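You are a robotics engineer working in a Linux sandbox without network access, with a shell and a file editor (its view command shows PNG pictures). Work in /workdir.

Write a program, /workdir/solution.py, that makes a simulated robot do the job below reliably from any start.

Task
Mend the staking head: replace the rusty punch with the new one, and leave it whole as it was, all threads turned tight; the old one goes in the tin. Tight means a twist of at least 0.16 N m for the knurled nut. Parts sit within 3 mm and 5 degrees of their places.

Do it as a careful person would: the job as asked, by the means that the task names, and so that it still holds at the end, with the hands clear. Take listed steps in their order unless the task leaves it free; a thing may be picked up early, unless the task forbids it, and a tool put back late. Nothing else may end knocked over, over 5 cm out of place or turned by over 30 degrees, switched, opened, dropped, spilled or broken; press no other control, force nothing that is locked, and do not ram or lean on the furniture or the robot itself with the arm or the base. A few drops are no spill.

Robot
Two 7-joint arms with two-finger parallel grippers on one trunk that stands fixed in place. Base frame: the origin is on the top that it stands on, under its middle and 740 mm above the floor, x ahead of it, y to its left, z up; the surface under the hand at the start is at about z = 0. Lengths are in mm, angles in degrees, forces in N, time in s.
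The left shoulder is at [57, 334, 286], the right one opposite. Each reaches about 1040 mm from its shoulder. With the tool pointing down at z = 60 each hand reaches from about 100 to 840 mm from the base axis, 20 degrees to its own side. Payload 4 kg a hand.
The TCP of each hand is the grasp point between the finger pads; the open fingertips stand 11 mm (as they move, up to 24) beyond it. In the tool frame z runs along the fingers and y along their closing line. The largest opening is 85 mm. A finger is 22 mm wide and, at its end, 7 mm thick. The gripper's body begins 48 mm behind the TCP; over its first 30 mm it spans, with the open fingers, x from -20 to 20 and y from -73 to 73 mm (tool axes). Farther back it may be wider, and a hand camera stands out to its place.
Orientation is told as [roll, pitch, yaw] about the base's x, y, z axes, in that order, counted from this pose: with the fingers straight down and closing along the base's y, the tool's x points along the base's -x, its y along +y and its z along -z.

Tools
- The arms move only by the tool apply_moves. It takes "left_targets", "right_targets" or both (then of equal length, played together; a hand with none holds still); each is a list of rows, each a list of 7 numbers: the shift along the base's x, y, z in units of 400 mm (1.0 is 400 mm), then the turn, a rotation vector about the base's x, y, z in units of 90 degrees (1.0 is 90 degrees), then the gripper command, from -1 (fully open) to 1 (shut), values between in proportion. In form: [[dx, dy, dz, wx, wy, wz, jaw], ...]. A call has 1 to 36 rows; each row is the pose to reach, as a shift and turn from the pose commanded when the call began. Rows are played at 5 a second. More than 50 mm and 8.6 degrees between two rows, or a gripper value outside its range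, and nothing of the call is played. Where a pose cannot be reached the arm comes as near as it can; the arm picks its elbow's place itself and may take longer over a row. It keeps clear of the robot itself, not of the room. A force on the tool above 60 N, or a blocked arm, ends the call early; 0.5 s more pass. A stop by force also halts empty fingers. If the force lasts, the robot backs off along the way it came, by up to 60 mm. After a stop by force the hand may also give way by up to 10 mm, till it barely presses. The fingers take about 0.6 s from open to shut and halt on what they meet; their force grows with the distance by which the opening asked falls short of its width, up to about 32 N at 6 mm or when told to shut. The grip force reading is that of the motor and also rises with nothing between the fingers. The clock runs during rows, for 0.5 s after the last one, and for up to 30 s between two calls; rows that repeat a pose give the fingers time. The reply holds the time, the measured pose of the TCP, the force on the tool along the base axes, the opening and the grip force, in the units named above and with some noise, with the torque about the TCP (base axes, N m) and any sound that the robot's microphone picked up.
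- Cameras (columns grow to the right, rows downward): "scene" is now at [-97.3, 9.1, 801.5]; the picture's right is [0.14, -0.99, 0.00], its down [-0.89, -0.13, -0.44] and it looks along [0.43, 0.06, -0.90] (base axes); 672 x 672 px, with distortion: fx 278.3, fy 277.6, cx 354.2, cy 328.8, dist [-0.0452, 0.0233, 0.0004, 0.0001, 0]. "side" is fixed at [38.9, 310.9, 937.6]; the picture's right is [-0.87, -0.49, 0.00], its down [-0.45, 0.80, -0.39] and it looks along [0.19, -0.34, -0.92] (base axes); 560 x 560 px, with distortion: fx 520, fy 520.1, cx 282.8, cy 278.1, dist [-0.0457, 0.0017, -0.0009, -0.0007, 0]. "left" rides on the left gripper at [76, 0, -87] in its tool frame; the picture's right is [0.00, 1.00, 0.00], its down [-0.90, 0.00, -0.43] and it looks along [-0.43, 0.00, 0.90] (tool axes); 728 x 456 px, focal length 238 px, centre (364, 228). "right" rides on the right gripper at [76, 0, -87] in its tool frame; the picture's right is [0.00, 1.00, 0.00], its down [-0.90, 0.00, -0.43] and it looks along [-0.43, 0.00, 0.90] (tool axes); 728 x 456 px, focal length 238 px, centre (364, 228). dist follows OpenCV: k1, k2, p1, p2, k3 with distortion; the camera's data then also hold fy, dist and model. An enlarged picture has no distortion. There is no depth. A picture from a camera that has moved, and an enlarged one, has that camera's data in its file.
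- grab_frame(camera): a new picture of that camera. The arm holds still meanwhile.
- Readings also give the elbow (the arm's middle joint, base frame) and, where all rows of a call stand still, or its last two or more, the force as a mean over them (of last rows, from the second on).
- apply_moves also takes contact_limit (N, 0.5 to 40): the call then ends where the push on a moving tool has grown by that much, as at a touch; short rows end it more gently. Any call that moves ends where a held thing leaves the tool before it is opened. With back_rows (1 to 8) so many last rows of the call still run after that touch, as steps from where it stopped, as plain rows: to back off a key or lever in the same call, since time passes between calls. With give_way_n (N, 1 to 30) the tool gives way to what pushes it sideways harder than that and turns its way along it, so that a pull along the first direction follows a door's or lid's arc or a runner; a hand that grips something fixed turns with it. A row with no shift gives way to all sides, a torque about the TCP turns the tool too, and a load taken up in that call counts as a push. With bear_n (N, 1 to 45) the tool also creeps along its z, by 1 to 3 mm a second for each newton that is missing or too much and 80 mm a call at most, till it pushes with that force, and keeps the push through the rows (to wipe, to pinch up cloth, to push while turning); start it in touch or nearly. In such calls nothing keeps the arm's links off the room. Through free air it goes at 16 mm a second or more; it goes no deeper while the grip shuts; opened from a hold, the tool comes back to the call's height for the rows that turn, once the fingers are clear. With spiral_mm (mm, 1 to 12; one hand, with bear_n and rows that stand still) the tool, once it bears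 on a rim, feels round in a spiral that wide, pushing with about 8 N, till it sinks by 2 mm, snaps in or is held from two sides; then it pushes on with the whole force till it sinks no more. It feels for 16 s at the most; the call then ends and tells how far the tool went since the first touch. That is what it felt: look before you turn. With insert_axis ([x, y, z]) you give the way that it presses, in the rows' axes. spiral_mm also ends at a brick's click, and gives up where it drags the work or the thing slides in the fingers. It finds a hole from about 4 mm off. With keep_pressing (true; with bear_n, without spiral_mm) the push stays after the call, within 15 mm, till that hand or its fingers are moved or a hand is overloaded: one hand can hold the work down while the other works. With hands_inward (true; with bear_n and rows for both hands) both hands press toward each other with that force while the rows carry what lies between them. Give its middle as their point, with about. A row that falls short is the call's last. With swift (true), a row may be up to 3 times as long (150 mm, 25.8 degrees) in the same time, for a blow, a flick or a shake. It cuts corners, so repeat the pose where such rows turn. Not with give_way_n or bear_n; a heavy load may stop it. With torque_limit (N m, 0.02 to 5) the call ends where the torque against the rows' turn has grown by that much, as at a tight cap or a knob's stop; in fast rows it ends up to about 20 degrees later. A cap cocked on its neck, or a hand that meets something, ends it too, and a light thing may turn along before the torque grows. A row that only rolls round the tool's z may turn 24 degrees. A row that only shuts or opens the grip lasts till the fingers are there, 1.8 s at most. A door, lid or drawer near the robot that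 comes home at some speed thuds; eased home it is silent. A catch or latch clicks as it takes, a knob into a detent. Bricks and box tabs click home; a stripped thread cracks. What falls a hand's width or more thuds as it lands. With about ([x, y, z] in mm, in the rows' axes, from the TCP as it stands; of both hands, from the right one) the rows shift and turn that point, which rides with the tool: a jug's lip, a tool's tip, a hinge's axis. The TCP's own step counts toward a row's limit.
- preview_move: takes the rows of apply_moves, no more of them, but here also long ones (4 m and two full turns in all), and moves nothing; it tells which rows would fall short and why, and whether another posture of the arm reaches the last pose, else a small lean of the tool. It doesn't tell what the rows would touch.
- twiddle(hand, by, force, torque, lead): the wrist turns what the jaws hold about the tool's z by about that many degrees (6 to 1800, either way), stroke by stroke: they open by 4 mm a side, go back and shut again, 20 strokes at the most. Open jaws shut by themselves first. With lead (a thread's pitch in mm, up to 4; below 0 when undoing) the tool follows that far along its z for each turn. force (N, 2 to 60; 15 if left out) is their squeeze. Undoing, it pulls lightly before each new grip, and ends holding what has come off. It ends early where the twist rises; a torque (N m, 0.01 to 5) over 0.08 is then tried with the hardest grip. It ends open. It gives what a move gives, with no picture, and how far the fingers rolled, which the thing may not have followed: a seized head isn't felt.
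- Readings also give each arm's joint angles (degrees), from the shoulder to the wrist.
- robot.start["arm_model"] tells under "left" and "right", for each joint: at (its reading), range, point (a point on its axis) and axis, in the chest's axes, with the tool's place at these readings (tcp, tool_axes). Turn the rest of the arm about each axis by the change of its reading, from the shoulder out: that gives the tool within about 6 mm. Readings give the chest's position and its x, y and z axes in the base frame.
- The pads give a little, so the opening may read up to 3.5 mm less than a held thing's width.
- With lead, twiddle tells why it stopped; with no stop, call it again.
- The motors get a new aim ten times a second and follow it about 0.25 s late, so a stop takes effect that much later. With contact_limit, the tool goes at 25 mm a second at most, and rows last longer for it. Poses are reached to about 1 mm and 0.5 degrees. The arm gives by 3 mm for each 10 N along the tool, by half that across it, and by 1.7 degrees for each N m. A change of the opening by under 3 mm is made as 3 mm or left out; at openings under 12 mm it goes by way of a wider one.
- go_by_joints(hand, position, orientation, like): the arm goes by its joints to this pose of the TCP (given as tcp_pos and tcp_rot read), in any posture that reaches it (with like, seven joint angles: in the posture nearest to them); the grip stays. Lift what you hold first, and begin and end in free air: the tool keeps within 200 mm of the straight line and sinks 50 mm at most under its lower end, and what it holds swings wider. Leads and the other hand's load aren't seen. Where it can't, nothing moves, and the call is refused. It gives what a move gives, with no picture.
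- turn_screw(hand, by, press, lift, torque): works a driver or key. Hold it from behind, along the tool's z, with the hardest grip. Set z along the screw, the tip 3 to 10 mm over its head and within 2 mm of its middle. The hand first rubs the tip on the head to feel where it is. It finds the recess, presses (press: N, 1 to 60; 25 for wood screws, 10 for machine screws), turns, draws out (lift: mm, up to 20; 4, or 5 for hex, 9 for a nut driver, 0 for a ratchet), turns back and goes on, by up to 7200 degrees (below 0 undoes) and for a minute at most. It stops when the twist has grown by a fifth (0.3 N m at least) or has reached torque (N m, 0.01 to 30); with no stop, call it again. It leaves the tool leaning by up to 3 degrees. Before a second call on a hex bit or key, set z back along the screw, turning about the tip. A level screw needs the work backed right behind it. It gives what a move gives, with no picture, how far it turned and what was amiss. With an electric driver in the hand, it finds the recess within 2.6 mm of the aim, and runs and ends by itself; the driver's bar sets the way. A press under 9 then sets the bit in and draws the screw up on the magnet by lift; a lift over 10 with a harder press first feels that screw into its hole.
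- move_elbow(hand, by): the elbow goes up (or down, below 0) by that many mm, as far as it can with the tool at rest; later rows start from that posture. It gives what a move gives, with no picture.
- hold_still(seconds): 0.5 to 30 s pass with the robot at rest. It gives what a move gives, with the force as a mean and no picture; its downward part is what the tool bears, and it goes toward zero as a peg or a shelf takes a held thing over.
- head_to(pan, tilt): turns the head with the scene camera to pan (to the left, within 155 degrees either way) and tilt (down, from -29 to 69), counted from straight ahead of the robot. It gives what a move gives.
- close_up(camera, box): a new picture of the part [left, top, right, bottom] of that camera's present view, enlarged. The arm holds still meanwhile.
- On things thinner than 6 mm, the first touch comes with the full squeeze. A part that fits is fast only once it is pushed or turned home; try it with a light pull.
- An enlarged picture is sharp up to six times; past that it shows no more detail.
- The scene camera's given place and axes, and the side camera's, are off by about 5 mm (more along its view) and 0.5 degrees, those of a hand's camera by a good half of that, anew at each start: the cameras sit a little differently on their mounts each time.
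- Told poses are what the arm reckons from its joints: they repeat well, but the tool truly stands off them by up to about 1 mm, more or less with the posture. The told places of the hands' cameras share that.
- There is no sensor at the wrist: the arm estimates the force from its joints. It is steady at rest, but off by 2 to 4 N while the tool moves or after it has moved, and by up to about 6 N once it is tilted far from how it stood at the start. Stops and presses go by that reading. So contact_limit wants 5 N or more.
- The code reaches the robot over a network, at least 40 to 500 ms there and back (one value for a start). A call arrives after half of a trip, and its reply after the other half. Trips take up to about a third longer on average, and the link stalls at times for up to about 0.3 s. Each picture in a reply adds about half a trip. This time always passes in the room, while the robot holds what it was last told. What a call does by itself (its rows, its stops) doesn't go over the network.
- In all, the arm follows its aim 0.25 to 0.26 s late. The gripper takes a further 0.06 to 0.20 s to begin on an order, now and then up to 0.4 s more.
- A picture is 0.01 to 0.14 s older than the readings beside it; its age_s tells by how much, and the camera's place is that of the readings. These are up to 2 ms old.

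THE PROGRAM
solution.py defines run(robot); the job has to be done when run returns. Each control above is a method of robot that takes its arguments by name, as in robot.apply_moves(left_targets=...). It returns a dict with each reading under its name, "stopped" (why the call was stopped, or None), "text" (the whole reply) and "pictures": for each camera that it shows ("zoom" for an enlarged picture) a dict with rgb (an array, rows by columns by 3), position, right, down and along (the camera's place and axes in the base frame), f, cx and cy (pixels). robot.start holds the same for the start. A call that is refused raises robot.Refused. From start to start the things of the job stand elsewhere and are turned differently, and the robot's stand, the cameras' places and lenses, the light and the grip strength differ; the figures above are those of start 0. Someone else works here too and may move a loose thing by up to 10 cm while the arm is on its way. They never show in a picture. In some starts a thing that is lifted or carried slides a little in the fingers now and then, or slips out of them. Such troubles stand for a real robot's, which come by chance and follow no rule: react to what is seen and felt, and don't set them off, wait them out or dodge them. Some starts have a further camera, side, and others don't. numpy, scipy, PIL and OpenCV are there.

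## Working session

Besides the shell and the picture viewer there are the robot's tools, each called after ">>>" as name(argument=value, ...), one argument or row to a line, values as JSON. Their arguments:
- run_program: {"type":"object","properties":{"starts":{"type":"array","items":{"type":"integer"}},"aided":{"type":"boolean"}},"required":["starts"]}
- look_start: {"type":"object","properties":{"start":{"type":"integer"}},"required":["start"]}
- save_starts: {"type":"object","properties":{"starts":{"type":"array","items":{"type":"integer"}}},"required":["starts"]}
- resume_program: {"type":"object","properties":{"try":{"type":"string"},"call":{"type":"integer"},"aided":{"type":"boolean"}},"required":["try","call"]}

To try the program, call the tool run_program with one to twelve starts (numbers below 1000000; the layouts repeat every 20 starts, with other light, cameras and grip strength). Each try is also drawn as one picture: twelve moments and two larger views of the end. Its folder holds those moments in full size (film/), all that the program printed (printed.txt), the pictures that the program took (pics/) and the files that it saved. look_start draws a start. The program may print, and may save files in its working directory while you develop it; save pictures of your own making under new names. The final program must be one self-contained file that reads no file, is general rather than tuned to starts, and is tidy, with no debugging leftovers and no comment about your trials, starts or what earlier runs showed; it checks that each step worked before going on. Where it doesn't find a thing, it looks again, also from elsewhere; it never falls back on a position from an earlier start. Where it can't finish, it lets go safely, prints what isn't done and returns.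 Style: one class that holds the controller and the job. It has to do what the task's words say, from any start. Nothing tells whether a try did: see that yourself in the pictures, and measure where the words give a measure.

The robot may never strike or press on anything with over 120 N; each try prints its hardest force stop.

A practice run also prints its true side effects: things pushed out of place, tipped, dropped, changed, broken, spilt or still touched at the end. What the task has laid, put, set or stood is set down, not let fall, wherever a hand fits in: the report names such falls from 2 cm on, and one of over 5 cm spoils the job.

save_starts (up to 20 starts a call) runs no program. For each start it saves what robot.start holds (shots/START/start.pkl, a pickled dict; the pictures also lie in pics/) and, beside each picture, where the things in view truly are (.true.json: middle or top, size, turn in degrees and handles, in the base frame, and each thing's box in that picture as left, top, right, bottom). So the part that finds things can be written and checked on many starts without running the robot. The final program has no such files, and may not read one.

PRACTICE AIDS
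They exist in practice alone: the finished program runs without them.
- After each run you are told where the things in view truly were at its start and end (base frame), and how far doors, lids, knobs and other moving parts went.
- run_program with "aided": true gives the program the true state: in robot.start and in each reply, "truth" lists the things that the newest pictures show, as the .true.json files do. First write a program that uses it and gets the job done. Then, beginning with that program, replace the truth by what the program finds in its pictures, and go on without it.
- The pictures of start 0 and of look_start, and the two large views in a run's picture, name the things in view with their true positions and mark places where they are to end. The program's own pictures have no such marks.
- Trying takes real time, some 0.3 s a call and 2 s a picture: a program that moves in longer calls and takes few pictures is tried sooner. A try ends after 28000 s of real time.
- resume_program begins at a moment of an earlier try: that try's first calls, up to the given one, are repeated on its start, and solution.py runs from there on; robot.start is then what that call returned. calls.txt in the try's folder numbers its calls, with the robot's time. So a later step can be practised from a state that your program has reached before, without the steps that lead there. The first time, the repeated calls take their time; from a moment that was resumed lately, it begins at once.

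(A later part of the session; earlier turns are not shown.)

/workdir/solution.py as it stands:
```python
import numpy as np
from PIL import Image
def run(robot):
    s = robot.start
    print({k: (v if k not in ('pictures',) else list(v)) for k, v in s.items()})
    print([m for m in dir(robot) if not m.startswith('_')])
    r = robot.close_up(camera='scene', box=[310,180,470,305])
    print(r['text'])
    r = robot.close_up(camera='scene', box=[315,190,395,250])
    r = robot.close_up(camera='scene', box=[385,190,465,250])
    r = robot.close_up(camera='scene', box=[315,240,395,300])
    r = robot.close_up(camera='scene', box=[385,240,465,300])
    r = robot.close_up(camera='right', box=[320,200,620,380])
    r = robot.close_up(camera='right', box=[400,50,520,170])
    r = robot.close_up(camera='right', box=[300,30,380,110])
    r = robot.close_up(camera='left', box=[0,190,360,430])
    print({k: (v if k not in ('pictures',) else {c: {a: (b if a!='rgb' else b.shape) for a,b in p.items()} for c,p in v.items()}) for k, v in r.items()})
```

View /workdir/runs/002_start0/pics/001_zoom.png

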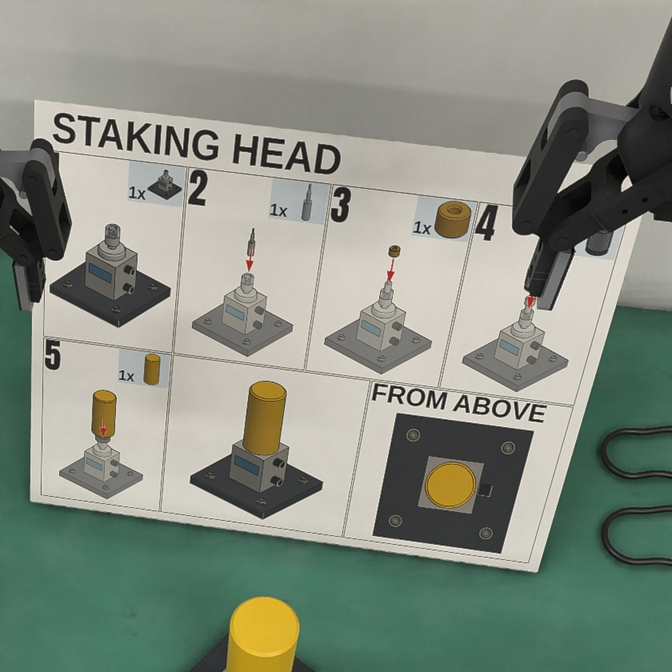

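View /workdir/runs/002_start0/pics/002_zoom.png

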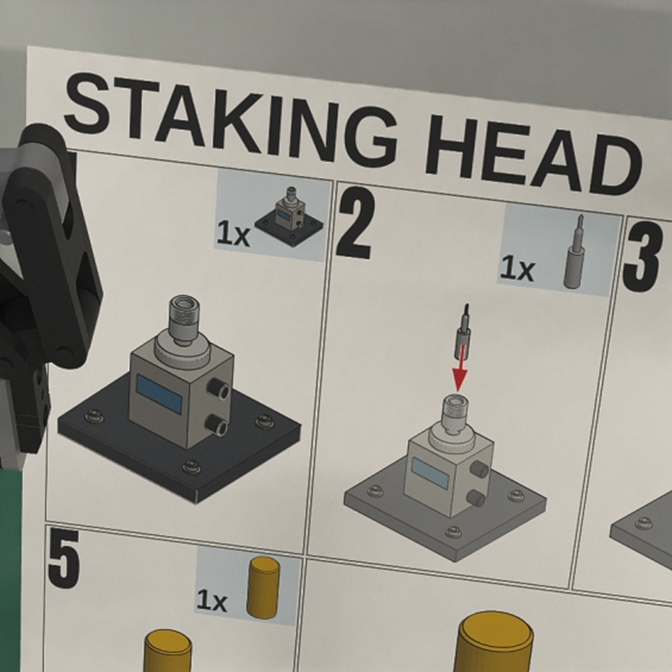

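View /workdir/runs/002_start0/pics/003_zoom.png

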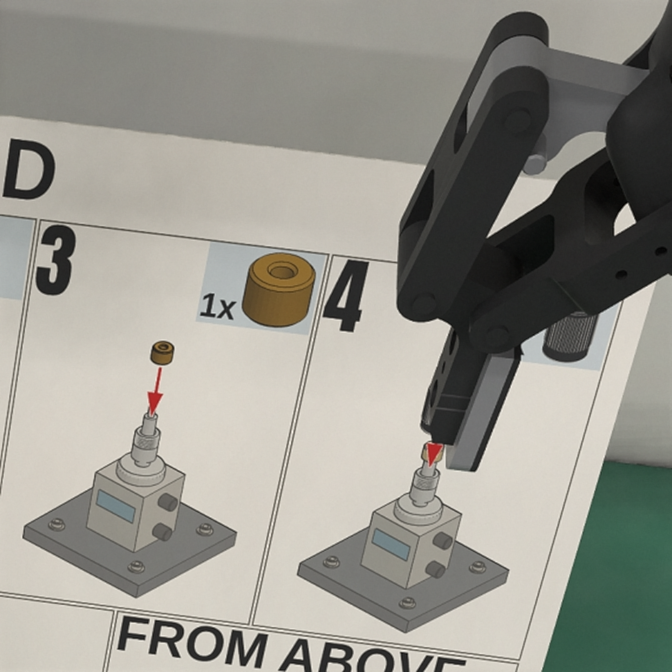

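View /workdir/runs/002_start0/pics/004_zoom.png

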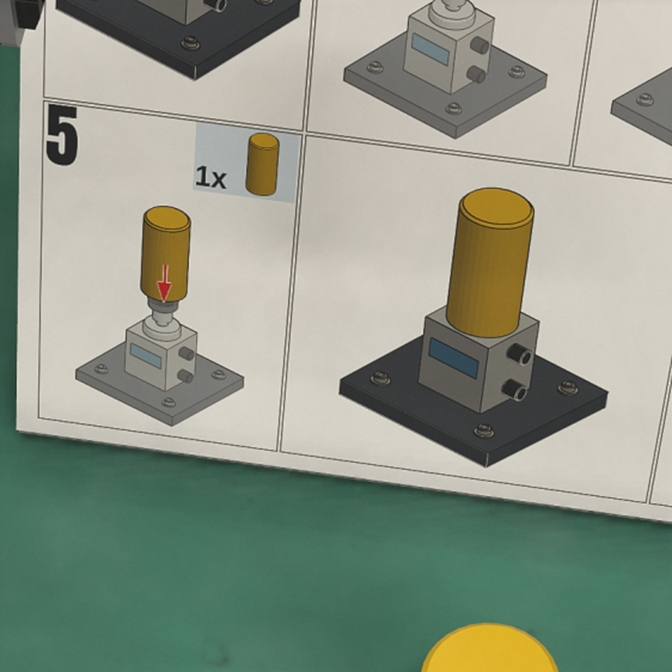

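View /workdir/runs/002_start0/pics/007_zoom.png

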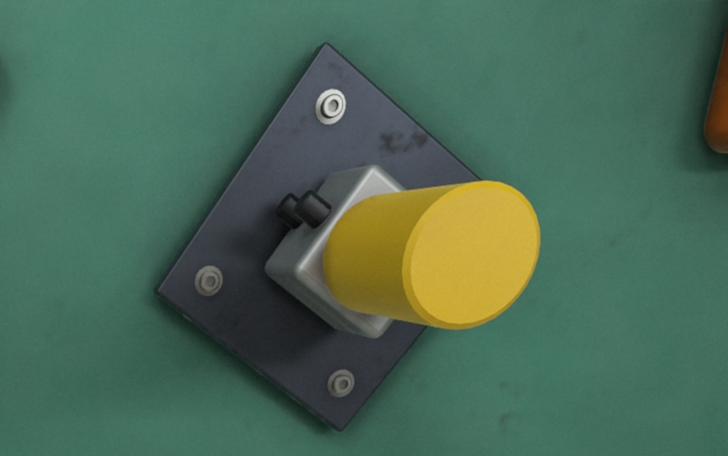

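View /workdir/runs/002_start0/pics/008_zoom.png

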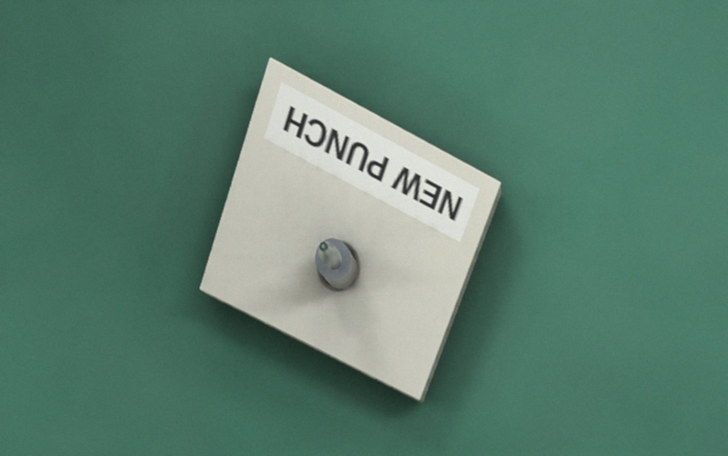

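View /workdir/runs/002_start0/film.png

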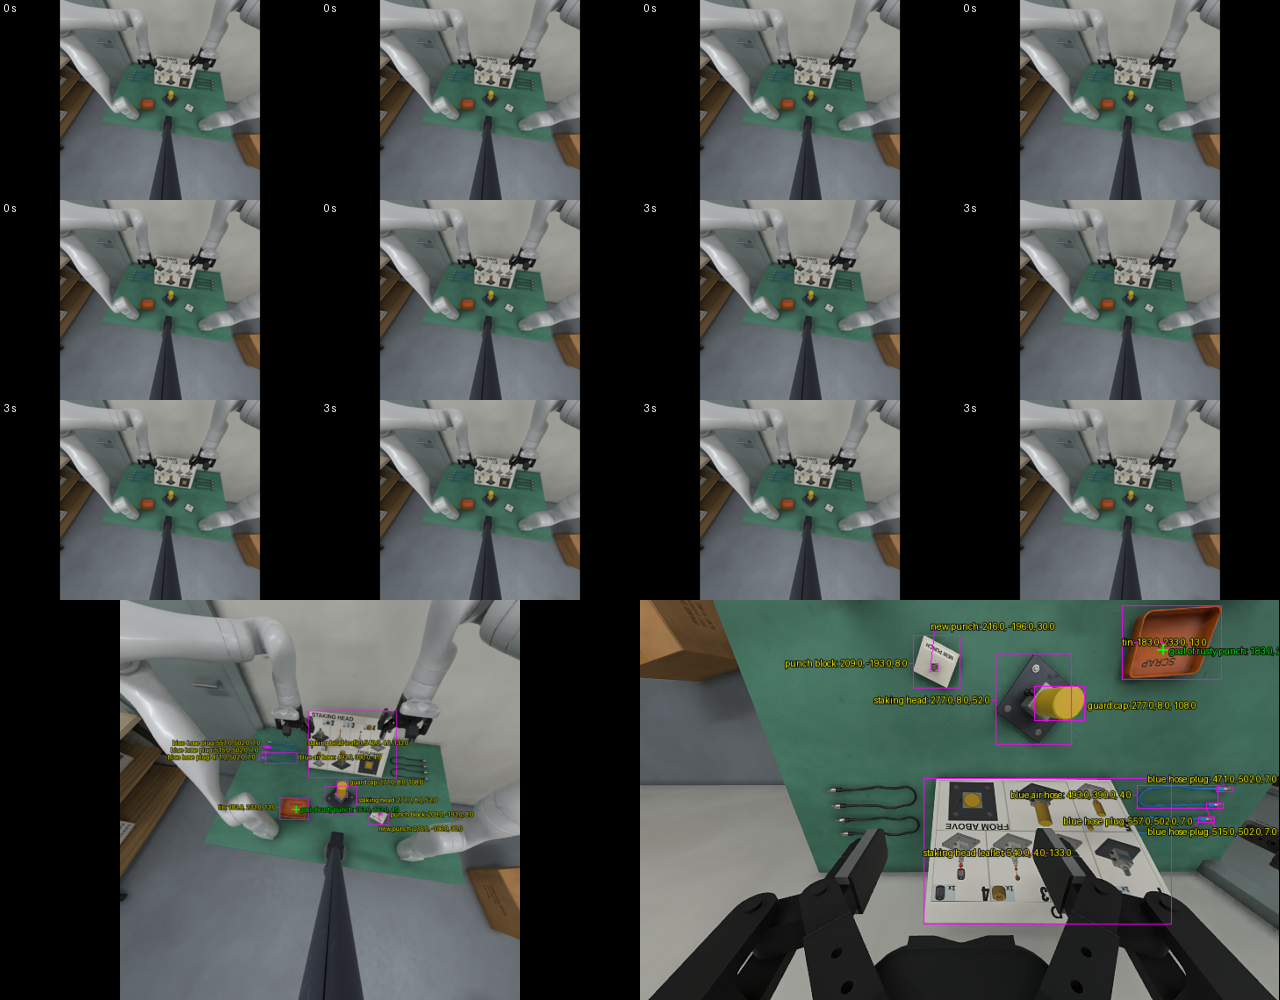

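```bash
cd /workdir; cat > /tmp/a.py <<'EOF'
import pickle, json, numpy as np
from PIL import Image
ims=[]
for i in range(20):
    s=pickle.load(open(f'shots/{i}/start.pkl','rb'))
    th={}
    for c in s['pictures']:
        for t in json.load(open(f'shots/{i}/pics/000_{c}.true.json'))['things']:
            th[t['name']+('T' if 'top' in t else '')]=t
    print(i, list(s['pictures']), s['left_tcp_pos'], s['left_tcp_rot'], s['right_tcp_pos'], s['right_tcp_rot'], s['head pan, tilt'], s['chest position'], s['pictures']['scene']['position'])
    for k,t in th.items():
        if 'hose' in k or k=='tinT': continue
        print('    ',k,t.get('centre'),t.get('size'),t.get('yaw'),t.get('foot_top_z'))
    ims.append(s['pictures']['scene']['rgb'])
W=np.vstack([np.hstack([im[130:480,150:550] for im in ims[r*4:r*4+4]]) for r in range(5)])
Image.fromarray(W).save('/tmp/all.png')
EOF
python3 /tmp/a.py
```

```text
0 ['scene', 'right', 'left', 'side'] [403.3, 220.6, 290.5] [0.0, 0.0, 0.0] [345.4, -149.5, 393.5] [0.0, 0.0, 0.0] [8.3, 64.2] [-0.0, -0.0, 285.7] [-97.3   9.1 801.5]
     staking head [277.0, 8.0, 52.0] [120.0, 120.0, 104.0] -124.0 [0.0, 104.0]
     new punch [216.0, -196.0, 30.0] [10.0, 10.0, 48.0] -114.0 [6.0, 54.0]
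     guard cap [277.0, 8.0, 108.0] [45.0, 45.0, 84.0] -124.0 [66.0, 150.0]
     staking head leaflet [540.0, 4.0, 133.0] [420.0, 193.0, 265.0] -91.0 [0.0, 265.0]
     tin [183.0, 233.0, 13.0] [130.0, 100.0, 25.0] -87.0 [0.0, 25.0]
     punch block [209.0, -193.0, 8.0] [70.0, 60.0, 16.0] -114.0 [0.0, 16.0]
1 ['scene', 'right', 'left', 'side'] [462.3, 286.6, 304.8] [0.0, -0.1, 0.1] [364.0, -95.3, 338.8] [0.0, 0.0, 0.0] [0.3, 59.3] [0.0, 0.1, 285.8] [-9.070e+01  3.000e-01  8.072e+02]
     staking head [227.0, 15.0, 52.0] [120.0, 120.0, 104.0] -43.0 [0.0, 104.0]
     new punch [205.0, -161.0, 30.0] [10.0, 10.0, 48.0] -80.0 [6.0, 54.0]
     guard cap [227.0, 15.0, 108.0] [45.0, 45.0, 84.0] -43.0 [66.0, 150.0]
     staking head leaflet [540.0, 43.0, 133.0] [420.0, 193.0, 265.0] -84.0 [0.0, 265.0]
     punch block [197.0, -162.0, 8.0] [70.0, 60.0, 16.0] -80.0 [0.0, 16.0]
     tin [231.0, 238.0, 13.0] [130.0, 100.0, 25.0] -106.0 [0.0, 25.0]
2 ['scene', 'right', 'left', 'side'] [458.1, 432.8, 362.8] [0.0, 0.0, 0.0] [376.5, -1.0, 289.9] [0.1, 0.0, -0.1] [0.1, 69.5] [0.2, -0.1, 285.8] [-1.039e+02  1.000e-01  7.959e+02]
     staking head [213.0, 82.0, 52.0] [120.0, 120.0, 104.0] 7.0 [0.0, 104.0]
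     new punch [84.0, 229.0, 30.0] [10.0, 10.0, 48.0] 78.0 [6.0, 54.0]
     guard cap [213.0, 82.0, 108.0] [45.0, 45.0, 84.0] 7.0 [66.0, 150.0]
     tin [104.0, -111.0, 13.0] [130.0, 100.0, 25.0] 81.0 [0.0, 25.0]
3 ['scene', 'right', 'left', 'side'] [452.8, 433.4, 383.6] [0.0, 0.1, 0.0] [374.4, -38.1, 293.0] [0.0, 0.0, 0.0] [-11.1, 57.1] [-0.0, -0.0, 286.0] [-89.6 -13.9 809.8]
     staking head [230.0, 73.0, 52.0] [120.0, 120.0, 104.0] 100.0 [0.0, 104.0]
     new punch [173.0, 243.0, 30.0] [10.0, 10.0, 48.0] 88.0 [6.0, 54.0]
     guard cap [230.0, 73.0, 108.0] [45.0, 45.0, 84.0] 100.0 [66.0, 150.0]
     tin [130.0, -184.0, 13.0] [130.0, 100.0, 25.0] 91.0 [0.0, 25.0]
     punch block [181.0, 243.0, 8.0] [70.0, 60.0, 16.0] 88.0 [0.0, 16.0]
4 ['scene', 'right', 'left', 'side'] [453.0, -81.9, 291.8] [0.0, -0.1, 0.0] [432.5, -453.8, 364.6] [0.0, -0.1, 0.0] [-5.1, 67.0] [-0.1, 0.0, 285.9] [-100.7   -5.3  798.4]
     staking head [136.0, -117.0, 52.0] [120.0, 120.0, 104.0] -121.0 [0.0, 104.0]
     new punch [200.0, -270.0, 30.0] [10.0, 10.0, 48.0] -97.0 [6.0, 54.0]
     guard cap [136.0, -117.0, 108.0] [45.0, 45.0, 84.0] -121.0 [66.0, 150.0]
     staking head leaflet [518.0, -107.0, 133.0] [420.0, 193.0, 265.0] -95.0 [0.0, 265.0]
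     punch block [192.0, -269.0, 8.0] [70.0, 60.0, 16.0] -97.0 [0.0, 16.0]
     tin [192.0, 125.0, 13.0] [130.0, 100.0, 25.0] -99.0 [0.0, 25.0]
5 ['scene', 'right', 'left', 'side'] [405.8, 215.6, 309.8] [0.1, 0.1, 0.0] [495.5, -226.3, 290.3] [0.0, -0.2, -0.1] [-2.1, 66.2] [-0.1, 0.1, 285.7] [-99.4  -2.2 799.4]
     staking head [173.0, 0.0, 52.0] [120.0, 120.0, 104.0] 66.0 [0.0, 104.0]
     new punch [74.0, 192.0, 30.0] [10.0, 10.0, 48.0] 100.0 [6.0, 54.0]
     guard cap [173.0, 0.0, 108.0] [45.0, 45.0, 84.0] 66.0 [66.0, 150.0]
     punch block [82.0, 194.0, 8.0] [70.0, 60.0, 16.0] 100.0 [0.0, 16.0]
6 ['scene', 'right', 'left', 'side'] [360.4, 107.3, 382.6] [0.0, 0.0, 0.0] [422.1, -182.6, 379.6] [0.0, 0.0, 0.0] [-2.9, 65.7] [-0.0, 0.1, 285.8] [-98.8  -3.2 799.8]
     staking head [267.0, -14.0, 52.0] [120.0, 120.0, 104.0] -96.0 [0.0, 104.0]
     new punch [204.0, -170.0, 30.0] [10.0, 10.0, 48.0] -72.0 [6.0, 54.0]
     guard cap [267.0, -14.0, 108.0] [45.0, 45.0, 84.0] -96.0 [66.0, 150.0]
     staking head leaflet [545.0, 48.0, 133.0] [420.0, 193.0, 265.0] -99.0 [0.0, 265.0]
     tin [204.0, 229.0, 13.0] [130.0, 100.0, 25.0] -97.0 [0.0, 25.0]
     punch block [196.0, -172.0, 8.0] [70.0, 60.0, 16.0] -72.0 [0.0, 16.0]
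7 ['scene', 'right', 'left', 'side'] [356.9, 289.6, 367.2] [0.0, 0.0, 0.0] [367.6, -78.4, 343.9] [0.0, 0.0, 0.0] [17.2, 66.8] [-0.1, -0.2, 285.8] [-102.9   17.6  798.7]
     staking head [178.0, 57.0, 52.0] [120.0, 120.0, 104.0] -63.0 [0.0, 104.0]
     new punch [178.0, -175.0, 30.0] [10.0, 10.0, 48.0] -75.0 [6.0, 54.0]
     guard cap [178.0, 57.0, 108.0] [45.0, 45.0, 84.0] -63.0 [66.0, 150.0]
     staking head leaflet [532.0, -9.0, 133.0] [420.0, 193.0, 265.0] -73.0 [0.0, 265.0]
     tin [236.0, 232.0, 13.0] [130.0, 100.0, 25.0] -74.0 [0.0, 25.0]
     punch block [170.0, -177.0, 8.0] [70.0, 60.0, 16.0] -75.0 [0.0, 16.0]
8 ['scene', 'right', 'left', 'side'] [421.6, 184.7, 366.4] [-0.1, 0.0, 0.1] [419.2, -188.0, 384.9] [0.0, 0.0, 0.1] [4.2, 60.5] [0.1, -0.0, 285.7] [-92.4   5.  805.6]
     staking head [271.0, -3.0, 52.0] [120.0, 120.0, 104.0] -128.0 [0.0, 104.0]
     new punch [172.0, -180.0, 30.0] [10.0, 10.0, 48.0] -108.0 [6.0, 54.0]
     guard cap [271.0, -3.0, 108.0] [45.0, 45.0, 84.0] -128.0 [66.0, 150.0]
     staking head leaflet [489.0, -8.0, 133.0] [420.0, 193.0, 265.0] -94.0 [0.0, 265.0]
     tin [166.0, 189.0, 13.0] [130.0, 100.0, 25.0] -80.0 [0.0, 25.0]
9 ['scene', 'right', 'left', 'side'] [542.4, 28.6, 295.5] [0.0, 0.0, 0.1] [411.6, -354.7, 337.9] [0.0, -0.1, 0.1] [12.8, 68.8] [-0.1, -0.1, 285.7] [-104.2   12.7  796.7]
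     staking head [158.0, -65.0, 52.0] [120.0, 120.0, 104.0] -83.0 [0.0, 104.0]
     new punch [115.0, -219.0, 30.0] [10.0, 10.0, 48.0] -90.0 [6.0, 54.0]
     guard cap [158.0, -65.0, 108.0] [45.0, 45.0, 84.0] -83.0 [66.0, 150.0]
     staking head leaflet [426.0, -32.0, 133.0] [420.0, 193.0, 265.0] -82.0 [0.0, 265.0]
10 ['scene', 'right', 'left', 'side'] [543.2, 20.9, 290.8] [0.0, 0.0, 0.0] [337.0, -312.6, 392.2] [0.0, 0.0, 0.1] [6.6, 68.8] [0.1, 0.0, 285.8] [-103.1    6.5  796.7]
     staking head [168.0, -67.0, 52.0] [120.0, 120.0, 104.0] -56.0 [0.0, 104.0]
     new punch [159.0, -241.0, 30.0] [10.0, 10.0, 48.0] -106.0 [6.0, 54.0]
     guard cap [168.0, -67.0, 108.0] [45.0, 45.0, 84.0] -56.0 [66.0, 150.0]
     staking head leaflet [478.0, -114.0, 133.0] [420.0, 193.0, 265.0] -82.0 [0.0, 265.0]
     punch block [151.0, -239.0, 8.0] [70.0, 60.0, 16.0] -106.0 [0.0, 16.0]
11 ['scene', 'right', 'left', 'side'] [385.2, 494.9, 317.5] [0.0, 0.0, 0.0] [372.8, 50.6, 264.8] [0.0, 0.0, 0.0] [19.0, 68.8] [-0.1, 0.2, 285.7] [-105.9   18.7  796.7]
     staking head [181.0, 89.0, 52.0] [120.0, 120.0, 104.0] 20.0 [0.0, 104.0]
     new punch [109.0, 234.0, 30.0] [10.0, 10.0, 48.0] 92.0 [6.0, 54.0]
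     guard cap [181.0, 89.0, 108.0] [45.0, 45.0, 84.0] 20.0 [66.0, 150.0]
     punch block [117.0, 235.0, 8.0] [70.0, 60.0, 16.0] 92.0 [0.0, 16.0]
     tin [68.0, -139.0, 13.0] [130.0, 100.0, 25.0] 87.0 [0.0, 25.0]
12 ['scene', 'right', 'left', 'side'] [473.3, 268.0, 310.1] [0.0, -0.1, -0.1] [364.6, -92.7, 349.4] [0.0, -0.1, 0.0] [17.0, 68.8] [-0.1, 0.0, 285.8] [-105.2   16.7  796.7]
     staking head [292.0, 16.0, 52.0] [120.0, 120.0, 104.0] -99.0 [0.0, 104.0]
     new punch [184.0, -174.0, 30.0] [10.0, 10.0, 48.0] -111.0 [6.0, 54.0]
     guard cap [292.0, 16.0, 108.0] [45.0, 45.0, 84.0] -99.0 [66.0, 150.0]
     staking head leaflet [540.0, 0.0, 133.0] [420.0, 193.0, 265.0] -82.0 [0.0, 265.0]
     punch block [177.0, -172.0, 8.0] [70.0, 60.0, 16.0] -111.0 [0.0, 16.0]
     tin [190.0, 240.0, 13.0] [130.0, 100.0, 25.0] -100.0 [0.0, 25.0]
13 ['scene', 'right', 'left', 'side'] [361.4, 106.1, 364.9] [0.0, 0.2, 0.1] [379.4, -259.7, 364.7] [0.0, -0.1, 0.0] [-12.8, 68.8] [0.0, 0.0, 285.8] [-104.2  -12.6  796.7]
     staking head [304.0, -54.0, 52.0] [120.0, 120.0, 104.0] -79.0 [0.0, 104.0]
     new punch [201.0, -253.0, 30.0] [10.0, 10.0, 48.0] -107.0 [6.0, 54.0]
     guard cap [304.0, -54.0, 108.0] [45.0, 45.0, 84.0] -79.0 [66.0, 150.0]
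     staking head leaflet [529.0, -45.0, 133.0] [420.0, 193.0, 265.0] -84.0 [0.0, 265.0]
     tin [232.0, 143.0, 13.0] [130.0, 100.0, 25.0] -99.0 [0.0, 25.0]
     punch block [194.0, -251.0, 8.0] [70.0, 60.0, 16.0] -107.0 [0.0, 16.0]
14 ['scene', 'right', 'left', 'side'] [369.6, 274.0, 380.4] [0.0, 0.0, 0.1] [368.4, -75.4, 360.6] [0.0, 0.1, -0.1] [9.1, 64.8] [0.1, 0.0, 285.8] [-98.3   9.9 800.8]
     staking head [265.0, 37.0, 52.0] [120.0, 120.0, 104.0] -36.0 [0.0, 104.0]
     new punch [206.0, -130.0, 30.0] [10.0, 10.0, 48.0] -58.0 [6.0, 54.0]
     guard cap [265.0, 37.0, 108.0] [45.0, 45.0, 84.0] -36.0 [66.0, 150.0]
     staking head leaflet [531.0, 81.0, 133.0] [420.0, 193.0, 265.0] -86.0 [0.0, 265.0]
     punch block [199.0, -135.0, 8.0] [70.0, 60.0, 16.0] -58.0 [0.0, 16.0]
     tin [181.0, 294.0, 13.0] [130.0, 100.0, 25.0] -89.0 [0.0, 25.0]
15 ['scene', 'right', 'left', 'side'] [495.0, 224.1, 297.7] [0.0, 0.0, 0.0] [434.0, -150.7, 345.5] [0.0, 0.0, 0.0] [5.8, 68.8] [-0.1, -0.1, 285.8] [-103.1    5.8  796.7]
     staking head [241.0, -3.0, 52.0] [120.0, 120.0, 104.0] 87.0 [0.0, 104.0]
     new punch [123.0, 201.0, 30.0] [10.0, 10.0, 48.0] 120.0 [6.0, 54.0]
     guard cap [241.0, -3.0, 108.0] [45.0, 45.0, 84.0] 87.0 [66.0, 150.0]
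16 ['scene', 'right', 'left', 'side'] [395.4, 486.8, 360.2] [0.0, 0.0, 0.1] [374.9, 34.7, 264.6] [0.0, 0.0, 0.0] [34.6, 62.0] [-0.1, -0.0, 285.7] [-105.8   37.5  803.9]
     staking head [141.0, 111.0, 52.0] [120.0, 120.0, 104.0] -50.0 [0.0, 104.0]
     new punch [206.0, -41.0, 30.0] [10.0, 10.0, 48.0] -83.0 [6.0, 54.0]
     guard cap [141.0, 111.0, 108.0] [45.0, 45.0, 84.0] -50.0 [66.0, 150.0]
     staking head leaflet [513.0, 129.0, 133.0] [420.0, 193.0, 265.0] -87.0 [0.0, 265.0]
     punch block [198.0, -42.0, 8.0] [70.0, 60.0, 16.0] -83.0 [0.0, 16.0]
     tin [188.0, 322.0, 13.0] [130.0, 100.0, 25.0] -94.0 [0.0, 25.0]
17 ['scene', 'right', 'left', 'side'] [381.9, 255.4, 387.4] [0.0, 0.1, 0.0] [443.6, -122.1, 300.5] [0.0, 0.0, 0.0] [29.6, 58.9] [0.0, -0.0, 285.7] [-99.3  34.5 807.6]
     staking head [291.0, 19.0, 52.0] [120.0, 120.0, 104.0] -163.0 [0.0, 104.0]
     new punch [178.0, -147.0, 30.0] [10.0, 10.0, 48.0] -101.0 [6.0, 54.0]
     guard cap [291.0, 19.0, 108.0] [45.0, 45.0, 84.0] -163.0 [66.0, 150.0]
     staking head leaflet [545.0, 69.0, 133.0] [420.0, 193.0, 265.0] -101.0 [0.0, 265.0]
     punch block [170.0, -145.0, 8.0] [70.0, 60.0, 16.0] -101.0 [0.0, 16.0]
     tin [220.0, 290.0, 13.0] [130.0, 100.0, 25.0] -84.0 [0.0, 25.0]
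18 ['scene', 'right', 'left', 'side'] [459.0, 22.8, 368.1] [0.0, 0.0, 0.0] [428.7, -335.1, 298.4] [0.1, -0.1, 0.0] [2.4, 63.5] [-0.0, -0.1, 285.8] [-95.9   2.7 802.2]
     staking head [287.0, -96.0, 52.0] [120.0, 120.0, 104.0] -56.0 [0.0, 104.0]
     new punch [178.0, -251.0, 30.0] [10.0, 10.0, 48.0] -112.0 [6.0, 54.0]
     guard cap [287.0, -96.0, 108.0] [45.0, 45.0, 84.0] -56.0 [66.0, 150.0]
     staking head leaflet [524.0, -84.0, 133.0] [420.0, 193.0, 265.0] -95.0 [0.0, 265.0]
     punch block [170.0, -248.0, 8.0] [70.0, 60.0, 16.0] -112.0 [0.0, 16.0]
19 ['scene', 'right', 'left', 'side'] [444.8, 117.0, 319.6] [0.1, 0.0, 0.0] [474.8, -265.1, 323.3] [0.0, -0.1, 0.0] [-2.9, 68.8] [0.1, 0.0, 285.7] [-102.9   -2.9  796.7]
     staking head [182.0, -22.0, 52.0] [120.0, 120.0, 104.0] -114.0 [0.0, 104.0]
     new punch [195.0, -230.0, 30.0] [10.0, 10.0, 48.0] -110.0 [6.0, 54.0]
     guard cap [182.0, -22.0, 108.0] [45.0, 45.0, 84.0] -114.0 [66.0, 150.0]
     staking head leaflet [537.0, -118.0, 133.0] [420.0, 193.0, 265.0] -106.0 [0.0, 265.0]
     tin [184.0, 142.0, 13.0] [130.0, 100.0, 25.0] -91.0 [0.0, 25.0]
     punch block [187.0, -227.0, 8.0] [70.0, 60.0, 16.0] -110.0 [0.0, 16.0]
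```

View /tmp/all.png

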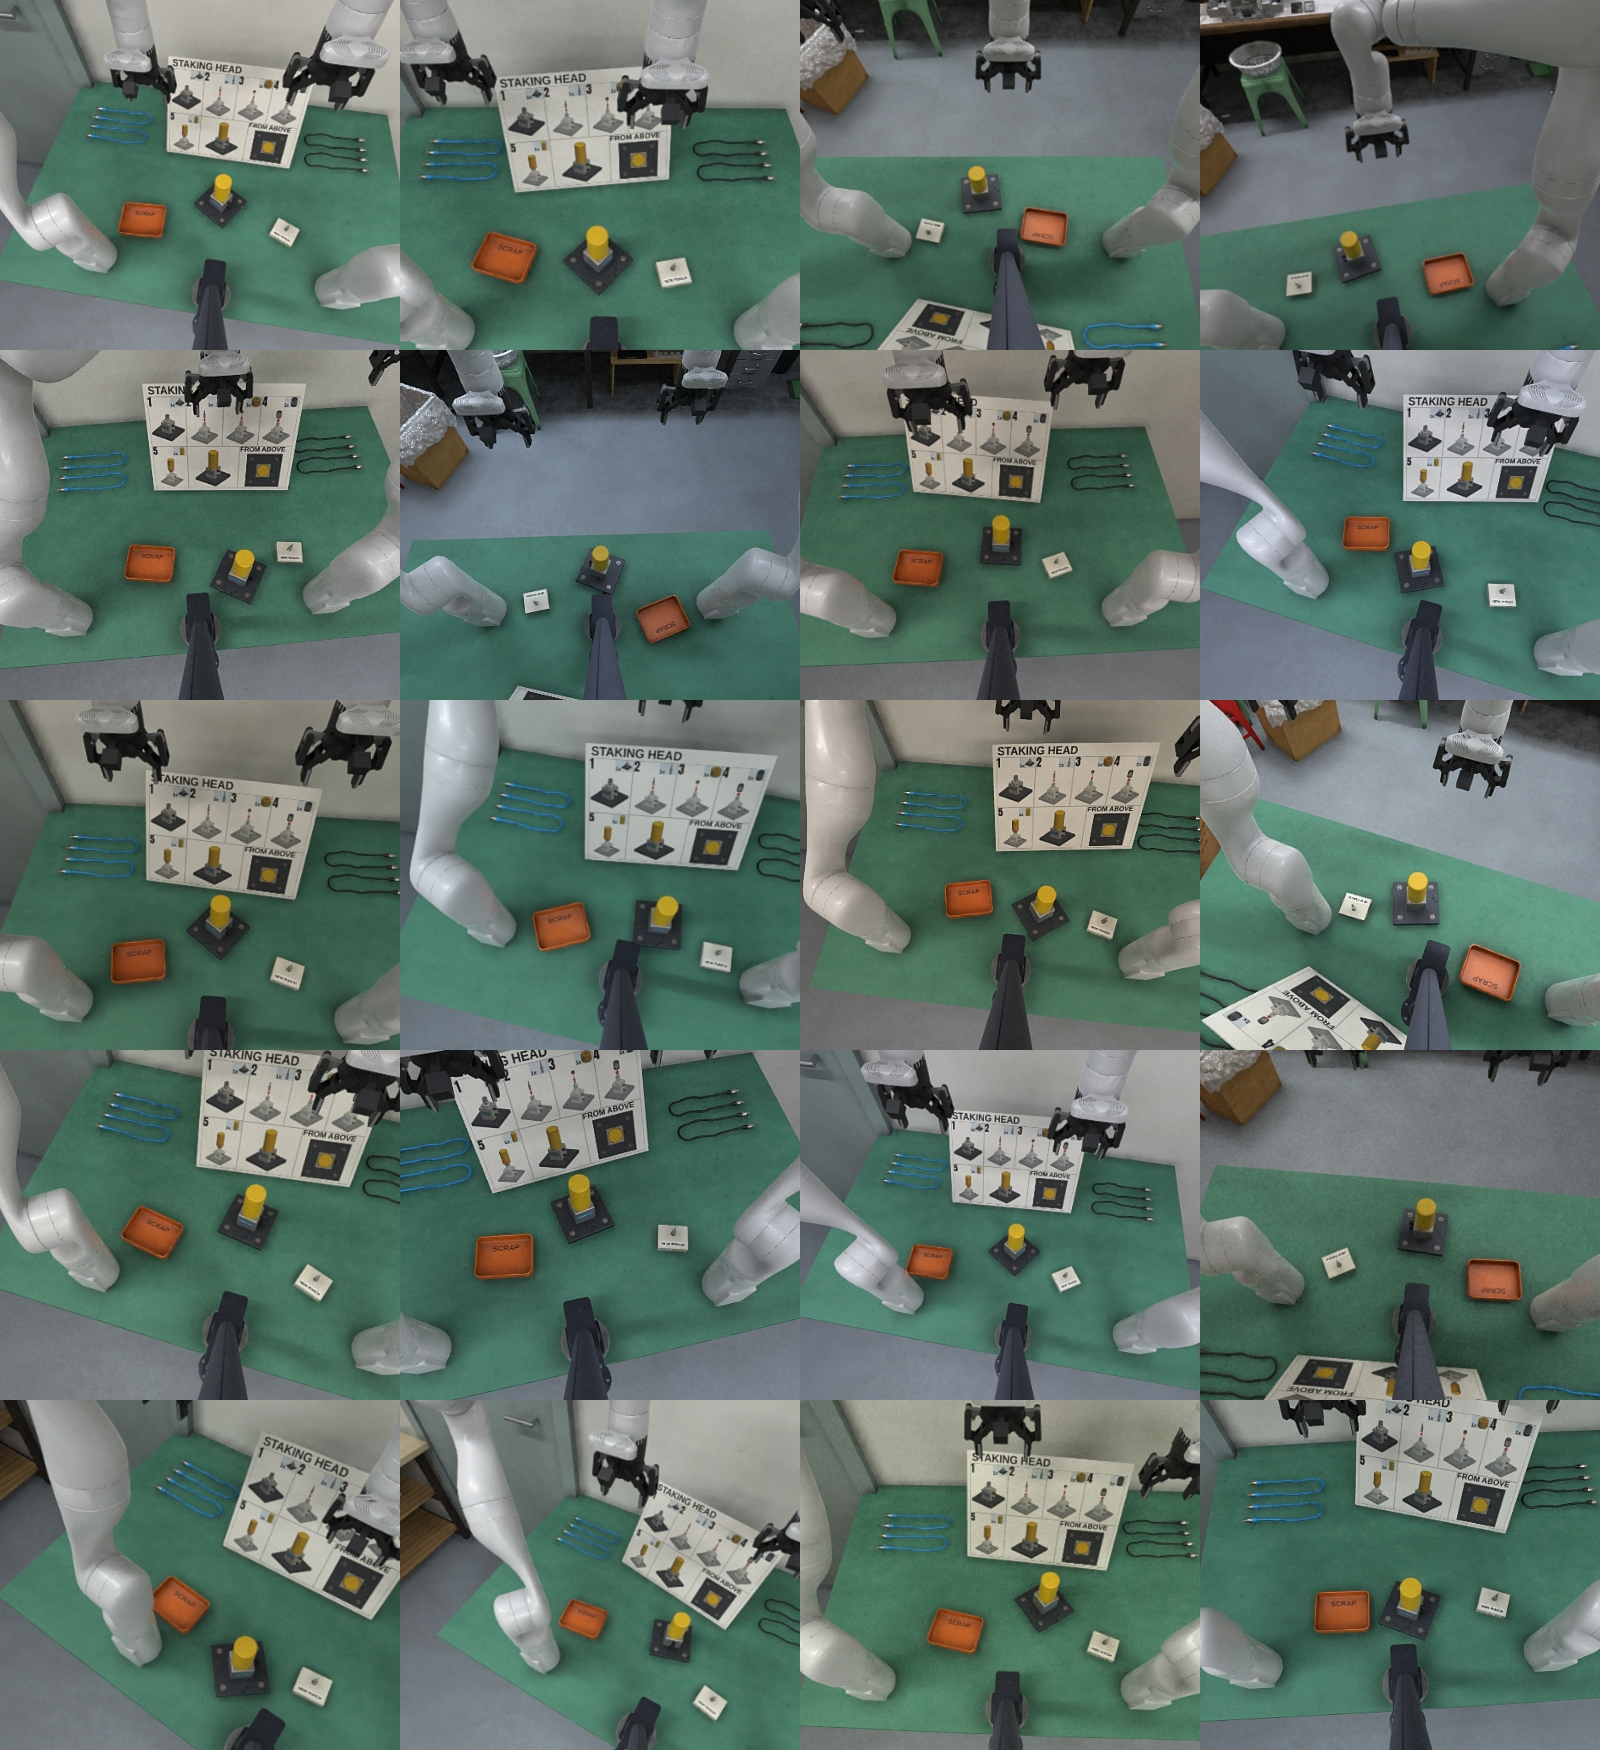

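```bash
mkdir -p /workdir/dev; cd /workdir; cat > dev/base.py <<'EOF'
import numpy as np, cv2, pickle
from scipy.spatial.transform import Rotation as Rot

R0 = np.diag([-1.0, 1.0, -1.0])
def rpy(r):
    return Rot.from_euler('xyz', r, degrees=True)

class B:
    def __init__(self, robot):
        self.robot = robot
        self.last = robot.start
        self.cmd = {}
        self.jaw = {}
        self.n = 0
        self.log = []
        for h in ('left', 'right'):
            self.sync(h)
            w = self.last[h + '_grip_width']
            self.jaw[h] = 1.0 if self.last[h + '_grasp_force'] > 5 else self.j(w)
    def j(self, w):
        return float(np.clip(1 - 2 * w / 85.0, -1, 1))
    def pos(self, h): return np.array(self.last[h + '_tcp_pos'], float)
    def rot(self, h): return rpy(self.last[h + '_tcp_rot'])
    def sync(self, h): self.cmd[h] = (self.pos(h), self.rot(h))
    def call(self, name, **kw):
        r = getattr(self.robot, name)(**kw)
        self.n += 1
        if 'left_tcp_pos' in r: self.last = r
        self.log.append((name, {k: v for k, v in kw.items() if 'targets' not in k}, {k: v for k, v in r.items()}))
        return r
    def show(self, h, tag=''):
        r = self.last
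        extra = [l for l in r['text'].split('\n') if not l.startswith(('left_', 'right_', 'chest', 'head pan', 'clock'))]
        print(self.n, tag, 't', r['clock'], 'p', r[h + '_tcp_pos'], 'r', r[h + '_tcp_rot'], 'cmd', np.round(self.cmd[h][0], 1), 'F', r[h + '_contact_force'], 'T', r[h + '_ft_torque'], 'w', r[h + '_grip_width'], 'g', r[h + '_grasp_force'], 'J', r[h + '_joint angles'], 'stop', r['stopped'], extra)
    def move(self, h, p=None, r=None, w=None, step=40.0, hold=0, tag='', **kw):
        p0, r0 = self.cmd[h]
        p = p0 if p is None else np.array(p, float)
        r = r0 if r is None else (r if isinstance(r, Rot) else rpy(r))
        if w is not None: self.jaw[h] = self.j(w)
        dv = (r * r0.inv()).as_rotvec(degrees=True)
        n = int(max(1, np.ceil(np.linalg.norm(p - p0) / step), np.ceil(np.linalg.norm(dv) / 8.0)))
        if n + hold > 36:
            self.move(h, (p + p0) / 2, Rot.from_rotvec(dv / 2, degrees=True) * r0, None, step, 0, tag, **kw)
            if self.last['stopped']: return self.last
            return self.move(h, p, r, None, step, hold, tag, **kw)
        rows = [list((p - p0) * k / n / 400) + list(dv * k / n / 90) + [self.jaw[h]] for k in range(1, n + 1)]
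        rows += [rows[-1]] * hold
        res = self.call('apply_moves', **{h + '_targets': [[float(x) for x in q] for q in rows]}, **kw)
        self.cmd[h] = (p, r)
        self.show(h, tag)
        if res['stopped'] or 'bear_n' in kw or 'give_way_n' in kw: self.sync(h)
        return res
    def rel(self, h, d, **kw):
        return self.move(h, self.cmd[h][0] + np.array(d, float), **kw)
    def truth(self, r=None):
        return {t['name']: t for t in (r or self.last).get('truth', []) if 'centre' in t}
    def ptruth(self, r):
        for k, t in self.truth(r).items():
            if 'hose' in k or 'leaflet' in k: continue
            print('    ', t)
    def zoom(self, cam, pic, P, half):
        d = np.array(P, float) - pic['position']
        z = d @ pic['along']
        u, v = pic['cx'] + pic['f'] * (d @ pic['right']) / z, pic['cy'] + pic['f'] * (d @ pic['down']) / z
        H, W = pic['rgb'].shape[:2]
        hx, hy = half * W / H, half
        u = np.clip(u, hx, W - hx); v = np.clip(v, hy, H - hy)
        return self.call('close_up', camera=cam, box=[float(u - hx), float(v - hy), float(u + hx), float(v + hy)])
EOF
cat > dev/e1.py <<'EOF'
def run(robot):
    b = B(robot)
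    T = b.truth(robot.start)
    c = np.array(T['staking head']['centre'])
    h = 'right'
    r = b.move(h, [c[0], c[1], 300])
    print(r['text'], list(r.get('pictures', {})))
    r = b.move(h, [c[0], c[1], 190])
    r = b.call('grab_frame', camera=h); print(r['text'], list(r))
    b.move(h, [c[0], c[1], 130], w=70)
    r = b.call('grab_frame', camera=h)
    b.move(h, w=0, hold=2, tag='grip')
    b.call('hold_still', seconds=0.5); b.show(h)
    for k in range(6):
        b.rel(h, [0, 0, 2], step=1, hold=2, tag='pull')
    b.rel(h, [0, 0, 90], step=8, hold=2, tag='pull', contact_limit=35)
    r = b.call('grab_frame', camera=h); b.ptruth(r)
    r = b.call('grab_frame', camera='scene'); b.ptruth(r)
    r = b.zoom('scene', r['pictures']['scene'], [c[0], c[1], 100], 50)
EOF
cat dev/base.py dev/e1.py > solution.py
```

```text
(no output)
```

>>> run_program(
  starts=[0],
  aided=true,
)

```text
start 0: the program ran to its end; ended at 22 s after 17 calls; force stops 0; side effects: punch guard is still touched; picture: runs/003_start0/film.png
truly, at the start (base frame, mm): staking head middle [277.0, 8.0, 52.0], turned -124.0 degrees; new punch middle [216.0, -196.0, 30.0], turned -114.0 degrees; guard cap middle [277.0, 8.0, 108.0], turned -124.0 degrees; tin top [183.0, 233.0, 4.0], turned -87.0 degrees; staking head leaflet middle [540.0, 4.0, 133.0], turned -91.0 degrees; blue air hose middle [493.0, 390.0, 4.0]; tin middle [183.0, 233.0, 13.0], turned -87.0 degrees; blue hose plug middle [471.0, 502.0, 7.0], turned 180.0 degrees; punch block middle [209.0, -193.0, 8.0], turned -114.0 degrees; blue hose plug middle [515.0, 502.0, 7.0], turned -180.0 degrees; blue hose plug middle [557.0, 502.0, 7.0], turned -180.0 degrees
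truly, at the end (base frame, mm): staking head middle [277.0, 8.0, 52.0], turned -124.0 degrees; new punch middle [216.0, -196.0, 30.0], turned -114.0 degrees; knurled nut middle [277.0, 8.0, 115.0], turned -124.0 degrees; guard cap middle [277.0, 8.0, 210.0], turned -123.0 degrees; tin top [183.0, 233.0, 4.0], turned -87.0 degrees; staking head leaflet middle [540.0, 4.0, 133.0], turned -91.0 degrees; punch block middle [209.0, -193.0, 8.0], turned -114.0 degrees; tin middle [183.0, 233.0, 13.0], turned -87.0 degrees; blue air hose middle [493.0, 390.0, 4.0]; blue hose plug middle [471.0, 502.0, 7.0], turned 180.0 degrees; blue hose plug middle [515.0, 502.0, 7.0], turned -180.0 degrees; blue hose plug middle [557.0, 502.0, 7.0], turned -180.0 degrees
of: [350.0, -120.0]"]
12 pull t 15.1 p [276.8, 7.8, 139.7] r [0.0, 0.0, 0.0] cmd [277.   8. 140.] F [-0.1, 0.2, -1.4] T [-0.11, -0.05, -0.39] w 43.9 g 31.4 J [39.4, 27.1, -24.5, 108.8, 14.9, 47.2, 108.3] stop None ["right joints allow a turn about the tool's z of: [350.0, -120.0]"]
13 pull t 16.6 p [276.7, 7.5, 141.7] r [0.0, 0.0, 0.0] cmd [277.   8. 142.] F [0.1, 0.5, -1.4] T [-0.16, -0.02, -0.24] w 43.9 g 31.7 J [39.3, 26.9, -24.6, 108.7, 14.8, 47.5, 108.4] stop None ["right joints allow a turn about the tool's z of: [350.0, -120.0]"]
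14 pull t 21.3 p [277.4, 8.0, 231.8] r [0.0, 0.0, 0.0] cmd [277.   8. 232.] F [-1.2, 0.7, -0.3] T [-0.15, -0.17, -0.17] w 43.9 g 31.4 J [36.1, 19.6, -27.9, 100.0, 10.2, 62.9, 112.7] stop None ["right joints allow a turn about the tool's z of: [310.0, -120.0]"]
     {'name': 'staking head', 'centre': [277.0, 8.0, 52.0], 'size': [120.0, 120.0, 104.0], 'yaw': -124.0, 'tilt': 0, 'foot_top_z': [0.0, 104.0]}
     {'name': 'new punch', 'centre': [216.0, -196.0, 30.0], 'size': [10.0, 10.0, 48.0], 'yaw': -114.0, 'tilt': 0, 'foot_top_z': [6.0, 54.0]}
     {'name': 'knurled nut', 'centre': [277.0, 8.0, 115.0], 'size': [30.0, 30.0, 36.0], 'yaw': -124.0, 'tilt': 0, 'foot_top_z': [97.0, 133.0]}
     {'name': 'guard cap', 'centre': [277.0, 8.0, 210.0], 'size': [45.0, 45.0, 84.0], 'yaw': -123.0, 'tilt': 0, 'foot_top_z': [168.0, 252.0]}
     {'name': 'punch block', 'centre': [209.0, -193.0, 8.0], 'size': [70.0, 60.0, 16.0], 'yaw': -114.0, 'tilt': 0, 'foot_top_z': [0.0, 16.0]}
     {'name': 'tin', 'centre': [183.0, 233.0, 13.0], 'size': [130.0, 100.0, 25.0], 'yaw': -87.0, 'tilt': 0, 'foot_top_z': [0.0, 25.0]}
     {'name': 'staking head', 'centre': [277.0, 8.0, 52.0], 'size': [120.0, 120.0, 104.0], 'yaw': -124.0, 'tilt': 0, 'foot_top_z': [0.0, 104.0]}
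     {'name': 'new punch', 'centre': [216.0, -196.0, 30.0], 'size': [10.0, 10.0, 48.0], 'yaw': -114.0, 'tilt': 0, 'foot_top_z': [6.0, 54.0]}
     {'name': 'knurled nut', 'centre': [277.0, 8.0, 115.0], 'size': [30.0, 30.0, 36.0], 'yaw': -124.0, 'tilt': 0, 'foot_top_z': [97.0, 133.0]}
     {'name': 'guard cap', 'centre': [277.0, 8.0, 210.0], 'size': [45.0, 45.0, 84.0], 'yaw': -123.0, 'tilt': 0, 'foot_top_z': [168.0, 252.0]}
     {'name': 'punch block', 'centre': [209.0, -193.0, 8.0], 'size': [70.0, 60.0, 16.0], 'yaw': -114.0, 'tilt': 0, 'foot_top_z': [0.0, 16.0]}
     {'name': 'tin', 'centre': [183.0, 233.0, 13.0], 'size': [130.0, 100.0, 25.0], 'yaw': -87.0, 'tilt': 0, 'foot_top_z': [0.0, 25.0]}
```

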